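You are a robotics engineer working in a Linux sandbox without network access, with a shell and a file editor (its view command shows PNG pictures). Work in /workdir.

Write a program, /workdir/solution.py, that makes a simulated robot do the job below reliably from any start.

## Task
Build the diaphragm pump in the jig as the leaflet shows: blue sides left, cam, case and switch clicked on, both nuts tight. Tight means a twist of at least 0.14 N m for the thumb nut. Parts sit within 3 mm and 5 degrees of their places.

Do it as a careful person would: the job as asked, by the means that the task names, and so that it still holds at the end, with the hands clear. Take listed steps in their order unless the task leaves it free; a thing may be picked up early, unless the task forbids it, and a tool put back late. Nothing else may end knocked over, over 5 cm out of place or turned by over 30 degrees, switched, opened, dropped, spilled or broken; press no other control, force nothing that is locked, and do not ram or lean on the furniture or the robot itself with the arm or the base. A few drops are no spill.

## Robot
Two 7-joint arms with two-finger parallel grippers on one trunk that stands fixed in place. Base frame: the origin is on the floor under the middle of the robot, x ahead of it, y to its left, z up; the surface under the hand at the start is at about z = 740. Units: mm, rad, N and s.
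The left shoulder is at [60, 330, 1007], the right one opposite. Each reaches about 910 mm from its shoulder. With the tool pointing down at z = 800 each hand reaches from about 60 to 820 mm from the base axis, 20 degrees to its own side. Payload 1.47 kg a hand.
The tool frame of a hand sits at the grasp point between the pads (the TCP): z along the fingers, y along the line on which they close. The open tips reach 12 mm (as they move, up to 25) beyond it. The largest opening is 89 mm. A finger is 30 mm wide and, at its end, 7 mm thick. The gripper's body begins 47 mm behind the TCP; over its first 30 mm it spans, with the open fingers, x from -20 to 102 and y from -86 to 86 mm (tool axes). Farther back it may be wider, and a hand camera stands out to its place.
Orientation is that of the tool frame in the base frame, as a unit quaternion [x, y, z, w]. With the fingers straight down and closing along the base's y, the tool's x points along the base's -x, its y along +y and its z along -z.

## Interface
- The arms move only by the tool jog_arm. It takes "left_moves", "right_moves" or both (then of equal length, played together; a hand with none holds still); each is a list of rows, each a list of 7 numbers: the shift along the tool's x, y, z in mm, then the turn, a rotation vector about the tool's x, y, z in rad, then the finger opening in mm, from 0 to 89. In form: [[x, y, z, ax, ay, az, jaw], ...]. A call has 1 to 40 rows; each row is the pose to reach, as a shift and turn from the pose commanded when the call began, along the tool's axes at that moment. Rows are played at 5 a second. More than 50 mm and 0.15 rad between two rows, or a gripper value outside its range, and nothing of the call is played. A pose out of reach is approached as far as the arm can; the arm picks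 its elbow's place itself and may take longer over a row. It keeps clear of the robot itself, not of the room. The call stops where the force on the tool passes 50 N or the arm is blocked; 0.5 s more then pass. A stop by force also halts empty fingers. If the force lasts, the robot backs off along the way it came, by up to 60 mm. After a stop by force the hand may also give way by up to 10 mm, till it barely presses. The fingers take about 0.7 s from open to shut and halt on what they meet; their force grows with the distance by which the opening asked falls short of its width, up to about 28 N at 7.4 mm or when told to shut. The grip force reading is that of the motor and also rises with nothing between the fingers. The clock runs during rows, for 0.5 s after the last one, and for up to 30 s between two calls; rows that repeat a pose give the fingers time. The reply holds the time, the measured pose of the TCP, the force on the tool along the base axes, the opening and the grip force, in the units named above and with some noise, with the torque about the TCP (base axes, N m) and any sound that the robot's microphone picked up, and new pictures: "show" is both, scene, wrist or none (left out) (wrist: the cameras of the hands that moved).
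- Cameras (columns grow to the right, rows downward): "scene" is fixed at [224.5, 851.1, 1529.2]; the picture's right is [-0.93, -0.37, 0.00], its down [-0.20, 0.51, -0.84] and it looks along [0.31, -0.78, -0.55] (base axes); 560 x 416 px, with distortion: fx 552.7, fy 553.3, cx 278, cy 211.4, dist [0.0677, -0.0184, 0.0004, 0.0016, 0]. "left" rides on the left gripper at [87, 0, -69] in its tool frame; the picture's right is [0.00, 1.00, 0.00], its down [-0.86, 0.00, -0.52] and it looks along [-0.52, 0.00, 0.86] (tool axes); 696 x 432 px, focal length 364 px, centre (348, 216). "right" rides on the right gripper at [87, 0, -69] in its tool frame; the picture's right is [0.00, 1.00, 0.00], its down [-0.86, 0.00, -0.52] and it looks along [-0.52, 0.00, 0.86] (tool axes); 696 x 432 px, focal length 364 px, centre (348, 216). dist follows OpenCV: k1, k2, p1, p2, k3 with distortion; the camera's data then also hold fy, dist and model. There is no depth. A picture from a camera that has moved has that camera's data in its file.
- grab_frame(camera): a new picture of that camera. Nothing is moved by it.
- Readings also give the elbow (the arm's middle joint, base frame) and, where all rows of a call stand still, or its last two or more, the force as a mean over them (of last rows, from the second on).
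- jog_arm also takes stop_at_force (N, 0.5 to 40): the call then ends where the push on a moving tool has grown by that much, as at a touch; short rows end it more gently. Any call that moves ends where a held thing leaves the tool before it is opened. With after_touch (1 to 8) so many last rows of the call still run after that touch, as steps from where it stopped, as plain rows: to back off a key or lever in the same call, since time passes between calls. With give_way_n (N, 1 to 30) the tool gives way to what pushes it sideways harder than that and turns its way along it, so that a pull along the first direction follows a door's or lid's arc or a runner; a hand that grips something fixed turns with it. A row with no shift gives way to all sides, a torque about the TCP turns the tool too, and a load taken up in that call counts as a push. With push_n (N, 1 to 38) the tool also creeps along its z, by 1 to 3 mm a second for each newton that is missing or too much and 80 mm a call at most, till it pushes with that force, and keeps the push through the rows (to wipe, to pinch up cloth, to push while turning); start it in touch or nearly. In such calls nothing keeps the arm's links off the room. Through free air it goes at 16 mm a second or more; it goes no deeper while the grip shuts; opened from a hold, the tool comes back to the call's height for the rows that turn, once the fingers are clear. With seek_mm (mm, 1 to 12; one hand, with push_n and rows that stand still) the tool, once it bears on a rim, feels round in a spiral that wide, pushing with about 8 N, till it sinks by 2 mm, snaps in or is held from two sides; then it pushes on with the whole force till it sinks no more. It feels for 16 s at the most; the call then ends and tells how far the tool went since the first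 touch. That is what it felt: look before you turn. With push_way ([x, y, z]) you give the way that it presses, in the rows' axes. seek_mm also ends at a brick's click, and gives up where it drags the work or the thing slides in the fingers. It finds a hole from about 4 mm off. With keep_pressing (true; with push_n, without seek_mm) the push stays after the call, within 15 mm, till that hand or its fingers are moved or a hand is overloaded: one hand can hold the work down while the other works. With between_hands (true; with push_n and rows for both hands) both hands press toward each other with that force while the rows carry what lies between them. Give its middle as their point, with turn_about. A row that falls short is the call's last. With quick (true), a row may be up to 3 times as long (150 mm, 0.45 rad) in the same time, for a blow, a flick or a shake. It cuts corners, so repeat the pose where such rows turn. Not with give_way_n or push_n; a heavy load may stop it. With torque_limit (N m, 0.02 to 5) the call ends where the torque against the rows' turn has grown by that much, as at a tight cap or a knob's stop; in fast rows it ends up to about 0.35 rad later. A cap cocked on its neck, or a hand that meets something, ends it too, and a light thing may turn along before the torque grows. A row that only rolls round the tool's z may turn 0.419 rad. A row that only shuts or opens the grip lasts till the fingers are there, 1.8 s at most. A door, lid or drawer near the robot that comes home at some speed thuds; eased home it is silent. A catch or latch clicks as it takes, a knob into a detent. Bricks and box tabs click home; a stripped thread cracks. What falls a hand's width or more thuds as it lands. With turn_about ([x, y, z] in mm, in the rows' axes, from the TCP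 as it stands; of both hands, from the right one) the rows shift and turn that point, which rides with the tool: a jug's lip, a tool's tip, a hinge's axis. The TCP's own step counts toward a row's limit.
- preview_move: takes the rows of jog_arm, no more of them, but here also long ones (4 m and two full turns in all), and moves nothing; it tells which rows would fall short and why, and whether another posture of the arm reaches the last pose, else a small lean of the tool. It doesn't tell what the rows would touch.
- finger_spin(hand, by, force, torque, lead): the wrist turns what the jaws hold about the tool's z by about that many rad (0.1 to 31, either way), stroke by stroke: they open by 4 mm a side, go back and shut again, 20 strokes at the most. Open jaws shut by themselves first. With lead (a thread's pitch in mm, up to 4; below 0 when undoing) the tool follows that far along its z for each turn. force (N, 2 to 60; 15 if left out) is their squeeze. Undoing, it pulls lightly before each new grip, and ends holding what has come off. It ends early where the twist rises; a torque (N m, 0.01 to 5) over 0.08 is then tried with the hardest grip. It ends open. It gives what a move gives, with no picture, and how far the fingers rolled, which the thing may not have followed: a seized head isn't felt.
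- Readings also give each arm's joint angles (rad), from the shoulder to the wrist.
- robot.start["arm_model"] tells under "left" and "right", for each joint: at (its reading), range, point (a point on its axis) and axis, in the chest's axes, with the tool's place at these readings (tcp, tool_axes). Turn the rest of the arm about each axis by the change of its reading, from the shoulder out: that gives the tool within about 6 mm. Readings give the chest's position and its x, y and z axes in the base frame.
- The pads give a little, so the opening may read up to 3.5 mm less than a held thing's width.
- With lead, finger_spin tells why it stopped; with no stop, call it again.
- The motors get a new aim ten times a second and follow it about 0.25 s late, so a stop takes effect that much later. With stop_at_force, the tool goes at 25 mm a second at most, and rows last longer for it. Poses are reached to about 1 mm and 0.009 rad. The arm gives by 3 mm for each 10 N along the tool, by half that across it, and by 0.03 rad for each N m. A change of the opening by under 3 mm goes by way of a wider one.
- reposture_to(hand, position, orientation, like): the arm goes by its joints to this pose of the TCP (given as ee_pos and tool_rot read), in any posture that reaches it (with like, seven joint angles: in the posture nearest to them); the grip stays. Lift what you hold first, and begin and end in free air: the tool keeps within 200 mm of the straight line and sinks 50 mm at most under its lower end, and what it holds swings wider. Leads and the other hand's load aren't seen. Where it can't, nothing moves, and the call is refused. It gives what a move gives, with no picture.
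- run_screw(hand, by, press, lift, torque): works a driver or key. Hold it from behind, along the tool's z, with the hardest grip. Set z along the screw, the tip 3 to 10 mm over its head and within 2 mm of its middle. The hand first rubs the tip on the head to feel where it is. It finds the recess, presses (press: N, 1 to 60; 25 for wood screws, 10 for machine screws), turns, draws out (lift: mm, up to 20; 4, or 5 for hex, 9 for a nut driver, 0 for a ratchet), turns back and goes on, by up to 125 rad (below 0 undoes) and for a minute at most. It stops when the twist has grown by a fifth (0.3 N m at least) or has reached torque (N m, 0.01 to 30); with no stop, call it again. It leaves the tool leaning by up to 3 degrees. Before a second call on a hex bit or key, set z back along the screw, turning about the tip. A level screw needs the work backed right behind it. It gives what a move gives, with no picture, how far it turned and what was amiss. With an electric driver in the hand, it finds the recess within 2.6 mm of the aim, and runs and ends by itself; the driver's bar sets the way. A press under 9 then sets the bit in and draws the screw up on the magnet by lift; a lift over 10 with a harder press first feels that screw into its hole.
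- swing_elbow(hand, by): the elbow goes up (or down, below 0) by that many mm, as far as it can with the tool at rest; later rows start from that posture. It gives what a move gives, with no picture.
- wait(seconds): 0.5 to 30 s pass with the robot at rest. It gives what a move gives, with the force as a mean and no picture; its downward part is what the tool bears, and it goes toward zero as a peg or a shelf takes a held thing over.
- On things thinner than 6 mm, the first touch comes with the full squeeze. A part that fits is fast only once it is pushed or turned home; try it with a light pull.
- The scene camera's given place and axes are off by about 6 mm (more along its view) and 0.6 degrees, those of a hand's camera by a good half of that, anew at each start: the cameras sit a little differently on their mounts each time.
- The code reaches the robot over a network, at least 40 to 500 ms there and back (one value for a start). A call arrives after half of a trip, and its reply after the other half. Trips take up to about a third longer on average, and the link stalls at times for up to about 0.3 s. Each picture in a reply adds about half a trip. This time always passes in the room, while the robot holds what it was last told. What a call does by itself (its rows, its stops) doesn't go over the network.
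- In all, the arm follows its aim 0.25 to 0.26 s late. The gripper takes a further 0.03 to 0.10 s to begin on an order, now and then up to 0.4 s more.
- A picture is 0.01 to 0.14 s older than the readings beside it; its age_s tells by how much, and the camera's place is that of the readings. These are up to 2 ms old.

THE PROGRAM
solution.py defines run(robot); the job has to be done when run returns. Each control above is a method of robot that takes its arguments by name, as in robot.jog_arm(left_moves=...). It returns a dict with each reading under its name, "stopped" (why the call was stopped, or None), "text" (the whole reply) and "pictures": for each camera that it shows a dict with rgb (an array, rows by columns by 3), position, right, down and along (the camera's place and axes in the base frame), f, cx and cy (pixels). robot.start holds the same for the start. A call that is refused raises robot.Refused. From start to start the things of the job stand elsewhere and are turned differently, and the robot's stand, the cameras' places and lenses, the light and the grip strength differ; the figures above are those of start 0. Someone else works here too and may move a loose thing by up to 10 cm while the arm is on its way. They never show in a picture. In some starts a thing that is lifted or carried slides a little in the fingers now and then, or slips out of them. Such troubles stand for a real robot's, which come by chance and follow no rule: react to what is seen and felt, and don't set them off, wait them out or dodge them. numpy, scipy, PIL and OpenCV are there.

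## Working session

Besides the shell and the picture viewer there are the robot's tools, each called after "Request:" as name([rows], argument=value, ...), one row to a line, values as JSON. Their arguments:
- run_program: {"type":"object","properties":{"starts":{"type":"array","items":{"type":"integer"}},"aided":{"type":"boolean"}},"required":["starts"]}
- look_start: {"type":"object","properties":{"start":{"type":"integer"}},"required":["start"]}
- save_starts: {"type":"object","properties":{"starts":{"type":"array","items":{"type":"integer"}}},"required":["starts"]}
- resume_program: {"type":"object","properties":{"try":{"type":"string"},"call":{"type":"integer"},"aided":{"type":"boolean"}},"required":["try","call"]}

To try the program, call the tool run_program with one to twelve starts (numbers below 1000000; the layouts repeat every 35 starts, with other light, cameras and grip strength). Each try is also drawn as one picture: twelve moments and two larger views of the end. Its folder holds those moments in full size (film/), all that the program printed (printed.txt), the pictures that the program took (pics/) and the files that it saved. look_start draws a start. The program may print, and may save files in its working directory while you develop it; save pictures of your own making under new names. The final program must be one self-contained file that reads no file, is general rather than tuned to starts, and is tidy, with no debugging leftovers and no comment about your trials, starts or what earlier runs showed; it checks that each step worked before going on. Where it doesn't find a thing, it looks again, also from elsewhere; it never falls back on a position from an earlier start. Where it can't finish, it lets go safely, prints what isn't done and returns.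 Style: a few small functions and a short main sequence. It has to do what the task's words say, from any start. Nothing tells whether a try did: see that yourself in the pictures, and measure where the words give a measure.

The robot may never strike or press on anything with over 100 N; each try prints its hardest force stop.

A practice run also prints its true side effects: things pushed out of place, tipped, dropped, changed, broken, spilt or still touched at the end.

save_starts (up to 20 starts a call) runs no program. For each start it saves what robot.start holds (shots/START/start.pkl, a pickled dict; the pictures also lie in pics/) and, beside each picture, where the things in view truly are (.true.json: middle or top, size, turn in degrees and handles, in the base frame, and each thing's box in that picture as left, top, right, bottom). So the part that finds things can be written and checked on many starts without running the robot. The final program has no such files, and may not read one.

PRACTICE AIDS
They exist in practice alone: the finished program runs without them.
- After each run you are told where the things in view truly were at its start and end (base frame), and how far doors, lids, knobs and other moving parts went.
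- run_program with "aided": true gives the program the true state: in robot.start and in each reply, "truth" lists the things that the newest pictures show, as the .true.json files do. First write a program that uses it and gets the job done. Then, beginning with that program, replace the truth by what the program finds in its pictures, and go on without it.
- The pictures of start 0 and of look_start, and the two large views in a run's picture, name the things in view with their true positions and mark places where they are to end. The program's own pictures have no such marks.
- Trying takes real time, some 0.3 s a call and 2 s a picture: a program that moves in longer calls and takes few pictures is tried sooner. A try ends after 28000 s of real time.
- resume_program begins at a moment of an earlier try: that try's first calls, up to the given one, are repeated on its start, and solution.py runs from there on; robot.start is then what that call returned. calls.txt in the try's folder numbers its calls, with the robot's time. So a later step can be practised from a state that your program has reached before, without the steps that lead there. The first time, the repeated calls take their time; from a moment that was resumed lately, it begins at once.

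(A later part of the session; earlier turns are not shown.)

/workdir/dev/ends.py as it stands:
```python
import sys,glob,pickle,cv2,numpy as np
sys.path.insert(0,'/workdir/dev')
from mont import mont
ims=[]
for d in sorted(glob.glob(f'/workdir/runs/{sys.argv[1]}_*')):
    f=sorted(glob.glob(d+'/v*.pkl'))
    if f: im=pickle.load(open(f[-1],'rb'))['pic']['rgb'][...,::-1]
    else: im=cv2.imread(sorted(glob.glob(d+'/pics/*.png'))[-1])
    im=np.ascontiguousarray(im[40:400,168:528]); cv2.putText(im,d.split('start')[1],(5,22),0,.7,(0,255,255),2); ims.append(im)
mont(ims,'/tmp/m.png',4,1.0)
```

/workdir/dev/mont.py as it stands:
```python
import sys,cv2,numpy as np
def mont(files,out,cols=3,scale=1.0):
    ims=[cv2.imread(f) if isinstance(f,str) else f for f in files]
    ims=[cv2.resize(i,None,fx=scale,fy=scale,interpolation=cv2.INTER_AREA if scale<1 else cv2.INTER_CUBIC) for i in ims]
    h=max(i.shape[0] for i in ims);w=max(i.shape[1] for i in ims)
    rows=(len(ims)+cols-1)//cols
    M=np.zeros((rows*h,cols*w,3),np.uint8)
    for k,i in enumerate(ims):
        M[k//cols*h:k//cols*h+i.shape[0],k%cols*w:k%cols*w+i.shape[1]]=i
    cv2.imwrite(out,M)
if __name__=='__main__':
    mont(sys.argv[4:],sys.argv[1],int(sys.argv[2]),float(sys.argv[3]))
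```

Request:
run_program(starts=[148,149,150,151,152,153,154,155,156,157,158,159])

```text
start 148: the program ran to its end; ended at 1555 s after 559 calls; force stops 0; side effects: none; picture: runs/049_start148/film.png
truly, at the start (base frame, mm): large motor middle [762.0, 81.0, 772.0], turned 111.0 degrees; wobble plate middle [663.0, 241.0, 748.0], turned 165.0 degrees; diaphragm holder middle [536.0, 129.0, 747.0], turned -121.0 degrees; valve plate middle [708.0, -28.0, 746.0], turned 13.0 degrees; blue inlet valve middle [492.0, -62.0, 748.0], turned 53.0 degrees; red outlet valve middle [767.0, 1.0, 748.0], turned -18.0 degrees; pump head middle [696.0, -121.0, 751.0], turned -26.0 degrees; brass cam middle [747.0, 160.0, 745.0], turned -44.0 degrees; crank case middle [539.0, 302.0, 775.0], turned 150.0 degrees; thumb nut middle [618.0, -18.0, 747.0], turned 146.0 degrees; thumb nut middle [486.0, 30.0, 747.0], turned -162.0 degrees; pressure switch middle [545.0, -133.0, 753.0], turned 138.0 degrees
truly, at the end (base frame, mm): large motor middle [660.0, 125.0, 778.0], turned 91.0 degrees; diaphragm holder middle [660.0, 125.0, 817.0], turned -89.0 degrees; valve plate middle [660.0, 125.0, 830.0], turned -90.0 degrees; pump head middle [660.0, 125.0, 847.0], turned -89.0 degrees; crank case middle [660.0, 125.0, 826.0], turned 90.0 degrees; thumb nut middle [641.0, 144.0, 859.0], turned 138.0 degrees; thumb nut middle [679.0, 106.0, 859.0], turned -173.0 degrees; pressure switch middle [660.0, 125.0, 865.0], turned -131.0 degrees; piped intake weight middle [707.0, 414.0, 757.0], turned 90.0 degrees; short intake tube middle [712.0, 465.0, 760.0]; piped bottle collar middle [743.0, 492.0, 770.0], turned -90.0 degrees; leaded lamp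 plate middle [767.0, 455.0, 770.0], turned -90.0 degrees; short feed tube middle [769.0, 500.0, 773.0]
The pump is built.

start 149: the program ran to its end; ended at 1225 s after 497 calls; force stops 0; side effects: none; picture: runs/049_start149/film.png
truly, at the start (base frame, mm): large motor middle [613.0, 177.0, 772.0], turned -123.0 degrees; wobble plate middle [678.0, -15.0, 748.0], turned 162.0 degrees; diaphragm holder middle [477.0, 199.0, 747.0], turned -2.0 degrees; valve plate middle [430.0, 103.0, 746.0], turned 141.0 degrees; blue inlet valve middle [735.0, 72.0, 748.0], turned -127.0 degrees; red outlet valve middle [535.0, 116.0, 748.0], turned -33.0 degrees; pump head middle [705.0, -168.0, 751.0], turned 136.0 degrees; brass cam middle [717.0, 122.0, 745.0], turned -115.0 degrees; crank case middle [642.0, 249.0, 775.0], turned -2.0 degrees; thumb nut middle [554.0, -41.0, 747.0], turned -61.0 degrees; thumb nut middle [452.0, -66.0, 747.0], turned -168.0 degrees; pressure switch middle [567.0, -130.0, 753.0], turned -4.0 degrees; piped intake weight middle [657.0, 364.0, 757.0], turned 90.0 degrees; short intake tube middle [662.0, 415.0, 760.0]; leaded lamp plate middle [717.0, 405.0, 770.0], turned -90.0 degrees; piped bottle collar middle [693.0, 442.0, 770.0], turned -90.0 degrees
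truly, at the end (base frame, mm): large motor middle [610.0, 75.0, 778.0], turned -90.0 degrees; diaphragm holder middle [610.0, 75.0, 817.0], turned -91.0 degrees; valve plate middle [610.0, 76.0, 830.0], turned -90.0 degrees; pump head middle [610.0, 76.0, 847.0], turned -90.0 degrees; crank case middle [610.0, 75.0, 826.0], turned -90.0 degrees; thumb nut middle [629.0, 56.0, 859.0], turned -111.0 degrees; thumb nut middle [591.0, 94.0, 859.0], turned 140.0 degrees; pressure switch middle [610.0, 76.0, 865.0], turned 86.0 degrees; piped intake weight middle [657.0, 364.0, 757.0], turned 90.0 degrees; short intake tube middle [662.0, 415.0, 760.0]; piped bottle collar middle [693.0, 442.0, 770.0], turned -90.0 degrees; leaded battery cell middle [667.0, 538.0, 765.0], turned -180.0 degrees; pump clamp middle [495.0, 690.0, 752.0], turned -90.0 degrees; leaded lamp plate middle [717.0, 405.0, 770.0], turned -90.0 degrees; black cell wire middle [686.0, 517.0, 757.0]; red cell wire middle [684.0, 522.0, 757.0]
The pump is built.

start 150: the program ran to its end; ended at 1307 s after 522 calls; force stops 0; side effects: none; picture: runs/049_start150/film.png
truly, at the start (base frame, mm): large motor middle [510.0, 326.0, 772.0], turned -80.0 degrees; wobble plate middle [455.0, 166.0, 748.0], turned 33.0 degrees; diaphragm holder middle [378.0, 263.0, 747.0], turned -150.0 degrees; valve plate middle [741.0, 285.0, 746.0], turned 155.0 degrees; blue inlet valve middle [687.0, 30.0, 748.0], turned -55.0 degrees; red outlet valve middle [562.0, -109.0, 748.0], turned 95.0 degrees; pump head middle [570.0, 12.0, 751.0], turned 102.0 degrees; brass cam middle [719.0, 126.0, 745.0], turned -177.0 degrees; crank case middle [655.0, 239.0, 775.0], turned 93.0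 degrees; thumb nut middle [411.0, 33.0, 747.0], turned 113.0 degrees; thumb nut middle [464.0, -26.0, 747.0], turned -153.0 degrees; pressure switch middle [702.0, -120.0, 753.0], turned -150.0 degrees; piped intake weight middle [657.0, 414.0, 757.0], turned 90.0 degrees; short intake tube middle [662.0, 465.0, 760.0]; piped bottle collar middle [693.0, 492.0, 770.0], turned -90.0 degrees; leaded lamp plate middle [717.0, 455.0, 770.0], turned -90.0 degrees
truly, at the end (base frame, mm): large motor middle [610.0, 125.0, 778.0], turned -91.0 degrees; diaphragm holder middle [609.0, 126.0, 817.0], turned -90.0 degrees; valve plate middle [610.0, 126.0, 830.0], turned -90.0 degrees; pump head middle [610.0, 126.0, 847.0], turned -90.0 degrees; crank case middle [610.0, 125.0, 826.0], turned 90.0 degrees; thumb nut middle [629.0, 106.0, 859.0], turned 67.0 degrees; thumb nut middle [591.0, 144.0, 859.0], turned 164.0 degrees; pressure switch middle [610.0, 126.0, 865.0], turned -57.0 degrees; piped intake weight middle [657.0, 414.0, 757.0], turned 90.0 degrees; short intake tube middle [662.0, 465.0, 760.0]; piped bottle collar middle [693.0, 492.0, 770.0], turned -90.0 degrees; leaded lamp plate middle [717.0, 455.0, 770.0], turned -90.0 degrees; leaded battery cell middle [667.0, 588.0, 765.0], turned -180.0 degrees; short feed tube middle [719.0, 500.0, 773.0]; black cell wire middle [686.0, 567.0, 757.0]; red cell wire middle [684.0, 572.0, 757.0]
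The pump is built.

start 151: the program ran to its end; ended at 1275 s after 528 calls; force stops 0; side effects: none; picture: runs/049_start151/film.png
truly, at the start (base frame, mm): large motor middle [714.0, 89.0, 772.0], turned 120.0 degrees; wobble plate middle [770.0, -105.0, 748.0], turned -55.0 degrees; diaphragm holder middle [500.0, 83.0, 747.0], turned 162.0 degrees; valve plate middle [561.0, -228.0, 746.0], turned -26.0 degrees; blue inlet valve middle [597.0, 83.0, 748.0], turned 149.0 degrees; red outlet valve middle [794.0, 29.0, 748.0], turned -19.0 degrees; pump head middle [685.0, -207.0, 751.0], turned -9.0 degrees; brass cam middle [746.0, 22.0, 745.0], turned -56.0 degrees; crank case middle [614.0, 150.0, 775.0], turned 16.0 degrees; thumb nut middle [544.0, 7.0, 747.0], turned -116.0 degrees; thumb nut middle [666.0, -117.0, 747.0], turned 86.0 degrees; pressure switch middle [558.0, -60.0, 753.0], turned 140.0 degrees; piped intake weight middle [707.0, 264.0, 757.0], turned 90.0 degrees; short intake tube middle [712.0, 315.0, 760.0]
truly, at the end (base frame, mm): large motor middle [660.0, -25.0, 778.0], turned 89.0 degrees; diaphragm holder middle [660.0, -24.0, 817.0], turned 90.0 degrees; valve plate middle [661.0, -24.0, 830.0], turned -90.0 degrees; red outlet valve middle [661.0, -36.0, 838.0], turned -123.0 degrees; pump head middle [661.0, -25.0, 847.0], turned -90.0 degrees; crank case middle [660.0, -25.0, 826.0], turned 90.0 degrees; thumb nut middle [641.0, -6.0, 859.0], turned -151.0 degrees; thumb nut middle [679.0, -44.0, 859.0], turned 60.0 degrees; pressure switch middle [661.0, -25.0, 865.0], turned 150.0 degrees; pump clamp middle [545.0, 590.0, 752.0], turned -90.0 degrees; leaded battery cell middle [717.0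, 438.0, 765.0], turned -180.0 degrees; short intake tube middle [712.0, 315.0, 760.0]; piped intake weight middle [707.0, 264.0, 757.0], turned 90.0 degrees; red cell wire middle [734.0, 422.0, 757.0]; black cell wire middle [736.0, 417.0, 757.0]; piped bottle collar middle [743.0, 342.0, 770.0], turned -90.0 degrees
The pump is built.

start 152: the program ran to its end; ended at 1513 s after 587 calls; force stops 0; side effects: none; picture: runs/049_start152/film.png
truly, at the start (base frame, mm): large motor middle [665.0, 175.0, 772.0], turned -1.0 degrees; wobble plate middle [542.0, -14.0, 748.0], turned -167.0 degrees; diaphragm holder middle [468.0, -21.0, 747.0], turned 106.0 degrees; valve plate middle [682.0, 89.0, 746.0], turned -131.0 degrees; blue inlet valve middle [534.0, 179.0, 748.0], turned -135.0 degrees; red outlet valve middle [687.0, -301.0, 748.0], turned -37.0 degrees; pump head middle [524.0, 80.0, 751.0], turned -94.0 degrees; brass cam middle [712.0, -6.0, 745.0], turned 12.0 degrees; crank case middle [600.0, 144.0, 775.0], turned -84.0 degrees; thumb nut middle [695.0, -112.0, 747.0], turned 92.0 degrees; thumb nut middle [482.0, -180.0, 747.0], turned 65.0 degrees; pressure switch middle [672.0, -180.0, 753.0], turned 34.0 degrees; piped intake weight middle [657.0, 264.0, 757.0], turned 90.0 degrees; short intake tube middle [662.0, 315.0, 760.0]; piped bottle collar middle [693.0, 342.0, 770.0], turned -90.0 degrees; leaded lamp plate middle [717.0, 305.0, 770.0], turned -90.0 degrees
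truly, at the end (base frame, mm): diaphragm holder middle [610.0, -25.0, 817.0], turned 91.0 degrees; valve plate middle [610.0, -25.0, 830.0], turned -89.0 degrees; pump head middle [610.0, -25.0, 847.0], turned -89.0 degrees; crank case middle [610.0, -25.0, 826.0], turned -90.0 degrees; thumb nut middle [591.0, -6.0, 859.0], turned 85.0 degrees; pressure switch middle [610.0, -25.0, 865.0], turned 57.0 degrees; pump clamp middle [495.0, 590.0, 752.0], turned -90.0 degrees; leaded battery cell middle [667.0, 438.0, 765.0], turned -180.0 degrees; short intake tube middle [662.0, 315.0, 760.0]; piped intake weight middle [657.0, 264.0, 757.0], turned 90.0 degrees; red cell wire middle [684.0, 422.0, 757.0]; black cell wire middle [686.0, 417.0, 757.0]; piped bottle collar middle [693.0, 342.0, 770.0], turned -90.0 degrees; leaded pump middle [717.0, 398.0, 770.0], turned -90.0 degrees; short feed tube middle [719.0, 350.0, 773.0]; leaded lamp plate middle [717.0, 305.0, 770.0], turned -90.0 degrees
The pump is built.

start 153: the program ran to its end; ended at 1327 s after 504 calls; force stops 0; side effects: none; picture: runs/049_start153/film.png
truly, at the start (base frame, mm): large motor middle [507.0, 125.0, 772.0], turned -107.0 degrees; wobble plate middle [614.0, 122.0, 748.0], turned -138.0 degrees; diaphragm holder middle [478.0, -132.0, 747.0], turned 77.0 degrees; valve plate middle [718.0, -204.0, 746.0], turned -162.0 degrees; blue inlet valve middle [545.0, -49.0, 748.0], turned -146.0 degrees; red outlet valve middle [528.0, -197.0, 748.0], turned 110.0 degrees; pump head middle [813.0, -261.0, 751.0], turned -119.0 degrees; brass cam middle [791.0, 24.0, 745.0], turned -36.0 degrees; crank case middle [610.0, 205.0, 775.0], turned 25.0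 degrees; thumb nut middle [582.0, -118.0, 747.0], turned -5.0 degrees; thumb nut middle [652.0, -100.0, 747.0], turned -175.0 degrees; pressure switch middle [515.0, -264.0, 753.0], turned 92.0 degrees; piped intake weight middle [707.0, 314.0, 757.0], turned 90.0 degrees
truly, at the end (base frame, mm): diaphragm holder middle [660.0, 25.0, 817.0], turned 90.0 degrees; valve plate middle [660.0, 25.0, 830.0], turned -90.0 degrees; pump head middle [660.0, 25.0, 847.0], turned -90.0 degrees; crank case middle [660.0, 25.0, 826.0], turned 90.0 degrees; thumb nut middle [679.0, 6.0, 859.0], turned -49.0 degrees; thumb nut middle [641.0, 44.0, 859.0], turned 153.0 degrees; pressure switch middle [660.0, 25.0, 865.0], turned 126.0 degrees; short intake tube middle [712.0, 365.0, 760.0]; piped intake weight middle [707.0, 314.0, 757.0], turned 90.0 degrees; piped bottle collar middle [743.0, 392.0, 770.0], turned -90.0 degrees; leaded lamp plate middle [767.0, 355.0, 770.0], turned -90.0 degrees; short feed tube middle [769.0, 400.0, 773.0]
The pump is built.

start 154: the program ran to its end; ended at 1679 s after 626 calls; force stops 0; side effects: none; picture: runs/049_start154/film.png
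truly, at the start (base frame, mm): large motor middle [590.0, 61.0, 772.0], turned 93.0 degrees; wobble plate middle [444.0, 222.0, 748.0], turned -165.0 degrees; diaphragm holder middle [490.0, 94.0, 747.0], turned -81.0 degrees; valve plate middle [475.0, -63.0, 746.0], turned 18.0 degrees; blue inlet valve middle [793.0, 160.0, 748.0], turned -129.0 degrees; red outlet valve middle [751.0, -156.0, 748.0], turned 91.0 degrees; pump head middle [476.0, -204.0, 751.0], turned 7.0 degrees; brass cam middle [779.0, 30.0, 745.0], turned 45.0 degrees; crank case middle [649.0, 187.0, 775.0], turned 83.0 degrees; thumb nut middle [505.0, 29.0, 747.0], turned 49.0 degrees; thumb nut middle [612.0, -86.0, 747.0], turned -158.0 degrees; pressure switch middle [645.0, -166.0, 753.0], turned -102.0 degrees; piped intake weight middle [707.0, 314.0, 757.0], turned 90.0 degrees; short intake tube middle [712.0, 365.0, 760.0]
truly, at the end (base frame, mm): large motor middle [660.0, 26.0, 778.0], turned 91.0 degrees; diaphragm holder middle [660.0, 26.0, 817.0], turned -89.0 degrees; valve plate middle [660.0, 25.0, 830.0], turned -89.0 degrees; pump head middle [660.0, 25.0, 847.0], turned -89.0 degrees; crank case middle [660.0, 26.0, 826.0], turned 91.0 degrees; thumb nut middle [640.0, 44.0, 859.0], turned -8.0 degrees; thumb nut middle [679.0, 7.0, 859.0], turned 160.0 degrees; pressure switch middle [660.0, 25.0, 865.0], turned -79.0 degrees; short intake tube middle [712.0, 365.0, 760.0]; piped intake weight middle [707.0, 314.0, 757.0], turned 90.0 degrees; leaded lamp plate middle [767.0, 355.0, 770.0], turned -90.0 degrees
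Mishap: a move was stopped in row 23 (left hand): the held thing left the tool.
Mishap: a move was stopped in row 19 (right hand): the held thing left the tool.
The pump is built.

start 155: the program ran to its end; ended at 1540 s after 634 calls; force stops 0; side effects: none; picture: runs/049_start155/film.png
truly, at the start (base frame, mm): large motor middle [679.0, 241.0, 772.0], turned 101.0 degrees; wobble plate middle [522.0, 96.0, 748.0], turned 177.0 degrees; diaphragm holder middle [481.0, 183.0, 747.0], turned 24.0 degrees; valve plate middle [757.0, -176.0, 746.0], turned -101.0 degrees; blue inlet valve middle [614.0, -257.0, 748.0], turned 72.0 degrees; red outlet valve middle [590.0, 112.0, 748.0], turned 33.0 degrees; pump head middle [725.0, 54.0, 751.0], turned -108.0 degrees; brass cam middle [746.0, 154.0, 745.0], turned -23.0 degrees; crank case middle [593.0, 175.0, 775.0], turned -73.0 degrees; thumb nut middle [533.0, 32.0, 747.0], turned 155.0 degrees; thumb nut middle [440.0, 3.0, 747.0], turned 8.0 degrees; pressure switch middle [614.0, -135.0, 753.0], turned -25.0 degrees
truly, at the end (base frame, mm): large motor middle [610.0, 26.0, 778.0], turned 91.0 degrees; diaphragm holder middle [611.0, 25.0, 817.0], turned 91.0 degrees; valve plate middle [610.0, 26.0, 830.0], turned -89.0 degrees; pump head middle [610.0, 25.0, 847.0], turned -90.0 degrees; crank case middle [610.0, 26.0, 826.0], turned -90.0 degrees; thumb nut middle [629.0, 7.0, 859.0], turned 105.0 degrees; thumb nut middle [591.0, 45.0, 859.0], turned -40.0 degrees; pressure switch middle [610.0, 25.0, 865.0], turned -2.0 degrees; short intake tube middle [662.0, 365.0, 760.0]; piped intake weight middle [657.0, 314.0, 757.0], turned 90.0 degrees; piped bottle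 collar middle [693.0, 392.0, 770.0], turned -90.0 degrees; red cell wire middle [684.0, 472.0, 757.0]; black cell wire middle [686.0, 467.0, 757.0]; short feed tube middle [719.0, 400.0, 773.0]; leaded lamp plate middle [717.0, 355.0, 770.0], turned -90.0 degrees; leaded pump middle [717.0, 448.0, 770.0], turned -90.0 degrees
Mishap: a move was stopped in row 24 (right hand): the held thing left the tool.
The pump is built.

start 156: the program ran to its end; ended at 1358 s after 549 calls; force stops 0; side effects: none; picture: runs/049_start156/film.png
truly, at the start (base frame, mm): large motor middle [765.0, -73.0, 772.0], turned -94.0 degrees; wobble plate middle [716.0, -154.0, 748.0], turned 41.0 degrees; diaphragm holder middle [522.0, 159.0, 747.0], turned 113.0 degrees; valve plate middle [420.0, -131.0, 746.0], turned 141.0 degrees; blue inlet valve middle [530.0, -152.0, 748.0], turned -86.0 degrees; red outlet valve middle [604.0, -292.0, 748.0], turned 98.0 degrees; pump head middle [705.0, -241.0, 751.0], turned -106.0 degrees; brass cam middle [818.0, 123.0, 745.0], turned 153.0 degrees; crank case middle [680.0, 135.0, 775.0], turned -99.0 degrees; thumb nut middle [473.0, 16.0, 747.0], turned 158.0 degrees; thumb nut middle [531.0, -97.0, 747.0], turned 72.0 degrees; pressure switch middle [533.0, -35.0, 753.0], turned -74.0 degrees; piped intake weight middle [707.0, 264.0, 757.0], turned 90.0 degrees; short intake tube middle [712.0, 315.0, 760.0]
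truly, at the end (base frame, mm): large motor middle [660.0, -25.0, 778.0], turned -90.0 degrees; diaphragm holder middle [660.0, -25.0, 817.0], turned 90.0 degrees; valve plate middle [660.0, -25.0, 830.0], turned -90.0 degrees; pump head middle [660.0, -25.0, 847.0], turned -90.0 degrees; crank case middle [660.0, -25.0, 826.0], turned -90.0 degrees; thumb nut middle [679.0, -44.0, 859.0], turned 108.0 degrees; thumb nut middle [641.0, -6.0, 859.0], turned 39.0 degrees; pressure switch middle [660.0, -25.0, 865.0], turned -63.0 degrees; pump clamp middle [545.0, 590.0, 752.0], turned -90.0 degrees; leaded battery cell middle [717.0, 438.0, 765.0], turned -180.0 degrees; short intake tube middle [712.0, 315.0, 760.0]; piped intake weight middle [707.0, 264.0, 757.0], turned 90.0 degrees; red cell wire middle [734.0, 422.0, 757.0]; black cell wire middle [736.0, 417.0, 757.0]; piped bottle collar middle [743.0, 342.0, 770.0], turned -90.0 degrees; bare housing half middle [595.0, 655.0, 748.0], turned -90.0 degrees
Mishap: the fingers missed the valve plate.
The pump is built.

start 157: the program ran to its end; ended at 1236 s after 514 calls; force stops 0; side effects: none; picture: runs/049_start157/film.png
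truly, at the start (base frame, mm): large motor middle [581.0, -147.0, 772.0], turned -167.0 degrees; wobble plate middle [671.0, 69.0, 748.0], turned 80.0 degrees; diaphragm holder middle [473.0, 26.0, 747.0], turned 2.0 degrees; valve plate middle [593.0, -245.0, 746.0], turned -8.0 degrees; blue inlet valve middle [664.0, 234.0, 748.0], turned 18.0 degrees; red outlet valve middle [526.0, -102.0, 748.0], turned 91.0 degrees; pump head middle [700.0, -178.0, 751.0], turned -130.0 degrees; brass cam middle [533.0, 98.0, 745.0], turned -111.0 degrees; crank case middle [634.0, 159.0, 775.0], turned -76.0 degrees; thumb nut middle [563.0, -87.0, 747.0], turned -178.0 degrees; thumb nut middle [617.0, -80.0, 747.0], turned 100.0 degrees; pressure switch middle [372.0, -151.0, 753.0], turned -121.0 degrees
truly, at the end (base frame, mm): large motor middle [610.0, 25.0, 778.0], turned 89.0 degrees; diaphragm holder middle [610.0, 25.0, 817.0], turned 90.0 degrees; valve plate middle [610.0, 25.0, 830.0], turned -90.0 degrees; pump head middle [610.0, 25.0, 847.0], turned -90.0 degrees; crank case middle [610.0, 25.0, 826.0], turned -90.0 degrees; thumb nut middle [629.0, 6.0, 859.0], turned 145.0 degrees; thumb nut middle [591.0, 44.0, 859.0], turned 74.0 degrees; pressure switch middle [610.0, 25.0, 865.0], turned -109.0 degrees; short intake tube middle [662.0, 365.0, 760.0]; piped intake weight middle [657.0, 314.0, 757.0], turned 90.0 degrees; leaded battery cell middle [667.0, 488.0, 765.0], turned -180.0 degrees; red cell wire middle [684.0, 472.0, 757.0]; black cell wire middle [686.0, 467.0, 757.0]; leaded lamp plate middle [717.0, 355.0, 770.0], turned -90.0 degrees; leaded switch panel middle [717.0, 544.0, 770.0], turned -90.0 degrees
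The pump is built.

start 158: the program ran to its end; ended at 1429 s after 542 calls; force stops 0; side effects: none; picture: runs/049_start158/film.png
truly, at the start (base frame, mm): large motor middle [676.0, 110.0, 772.0], turned -170.0 degrees; wobble plate middle [523.0, -163.0, 748.0], turned -178.0 degrees; diaphragm holder middle [385.0, 11.0, 747.0], turned 93.0 degrees; valve plate middle [723.0, -63.0, 746.0], turned -178.0 degrees; blue inlet valve middle [719.0, -264.0, 748.0], turned -148.0 degrees; red outlet valve middle [572.0, -333.0, 748.0], turned 33.0 degrees; pump head middle [437.0, -227.0, 751.0], turned -138.0 degrees; brass cam middle [685.0, 63.0, 745.0], turned -3.0 degrees; crank case middle [600.0, 91.0, 775.0], turned 177.0 degrees; thumb nut middle [517.0, -115.0, 747.0], turned 112.0 degrees; thumb nut middle [635.0, -196.0, 747.0], turned 71.0 degrees; pressure switch middle [557.0, -226.0, 753.0], turned 145.0 degrees; piped intake weight middle [657.0, 214.0, 757.0], turned 90.0 degrees
truly, at the end (base frame, mm): large motor middle [610.0, -74.0, 778.0], turned -90.0 degrees; wobble plate middle [610.0, -74.0, 813.0], turned -154.0 degrees; diaphragm holder middle [609.0, -74.0, 817.0], turned 90.0 degrees; valve plate middle [610.0, -74.0, 830.0], turned -90.0 degrees; pump head middle [610.0, -74.0, 847.0], turned -90.0 degrees; brass cam middle [610.0, -74.0, 805.0], turned -25.0 degrees; crank case middle [610.0, -74.0, 826.0], turned 90.0 degrees; thumb nut middle [629.0, -93.0, 859.0], turned 88.0 degrees; thumb nut middle [591.0, -55.0, 859.0], turned 22.0 degrees; pressure switch middle [610.0, -74.0, 865.0], turned 179.0 degrees; pump clamp middle [495.0, 540.0, 752.0], turned -90.0 degrees; leaded battery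 cell middle [667.0, 388.0, 765.0], turned -180.0 degrees; red cell wire middle [684.0, 372.0, 757.0]; short intake tube middle [662.0, 265.0, 760.0]; black cell wire middle [686.0, 367.0, 757.0]; bare housing half middle [545.0, 605.0, 748.0], turned -90.0 degrees
The pump is built.

start 159: the program ran to its end; ended at 1287 s after 516 calls; force stops 0; side effects: none; picture: runs/049_start159/film.png
truly, at the start (base frame, mm): large motor middle [732.0, 115.0, 772.0], turned 50.0 degrees; wobble plate middle [494.0, 227.0, 748.0], turned 66.0 degrees; diaphragm holder middle [728.0, 318.0, 747.0], turned -88.0 degrees; valve plate middle [750.0, -152.0, 746.0], turned 146.0 degrees; blue inlet valve middle [578.0, 224.0, 748.0], turned 94.0 degrees; red outlet valve middle [619.0, 25.0, 748.0], turned -69.0 degrees; pump head middle [521.0, -9.0, 751.0], turned -69.0 degrees; brass cam middle [714.0, 167.0, 745.0], turned 54.0 degrees; crank case middle [646.0, 270.0, 775.0], turned -81.0 degrees; thumb nut middle [454.0, 126.0, 747.0], turned 165.0 degrees; thumb nut middle [403.0, 52.0, 747.0], turned 47.0 degrees; pressure switch middle [545.0, -113.0, 753.0], turned 168.0 degrees
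truly, at the end (base frame, mm): diaphragm holder middle [609.0, 125.0, 817.0], turned -90.0 degrees; valve plate middle [610.0, 125.0, 830.0], turned -90.0 degrees; pump head middle [610.0, 125.0, 847.0], turned -90.0 degrees; crank case middle [610.0, 125.0, 826.0], turned -90.0 degrees; thumb nut middle [591.0, 144.0, 859.0], turned 108.0 degrees; thumb nut middle [628.0, 106.0, 859.0], turned 3.0 degrees; pressure switch middle [610.0, 125.0, 865.0], turned -101.0 degrees; piped intake weight middle [657.0, 414.0, 757.0], turned 90.0 degrees; short intake tube middle [662.0, 464.0, 760.0]; leaded lamp plate middle [717.0, 455.0, 770.0], turned -90.0 degrees; short feed tube middle [719.0, 500.0, 773.0]
Mishap: the fingers missed the wobble plate.
The pump is built.
```

```bash
cd /workdir; md5sum solution.py; python dev/ends.py 049; ls runs/049_start154 runs/049_start154/film; head -3 runs/049_start154/calls.txt
```

```text
f78399b377ad587027ea4032c5f10478  solution.py
runs/049_start154:
calls.txt
film
film.png
pics
printed.txt
solution.py

runs/049_start154/film:
00_0s.png
01_50s.png
02_104s.png
03_158s.png
04_242s.png
05_381s.png
06_526s.png
07_816s.png
08_962s.png
09_1159s.png
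10_1490s.png
11_1679s.png
1 4.2 s reposture_to
2 9.8 s reposture_to
3 12.9 s jog_arm
```

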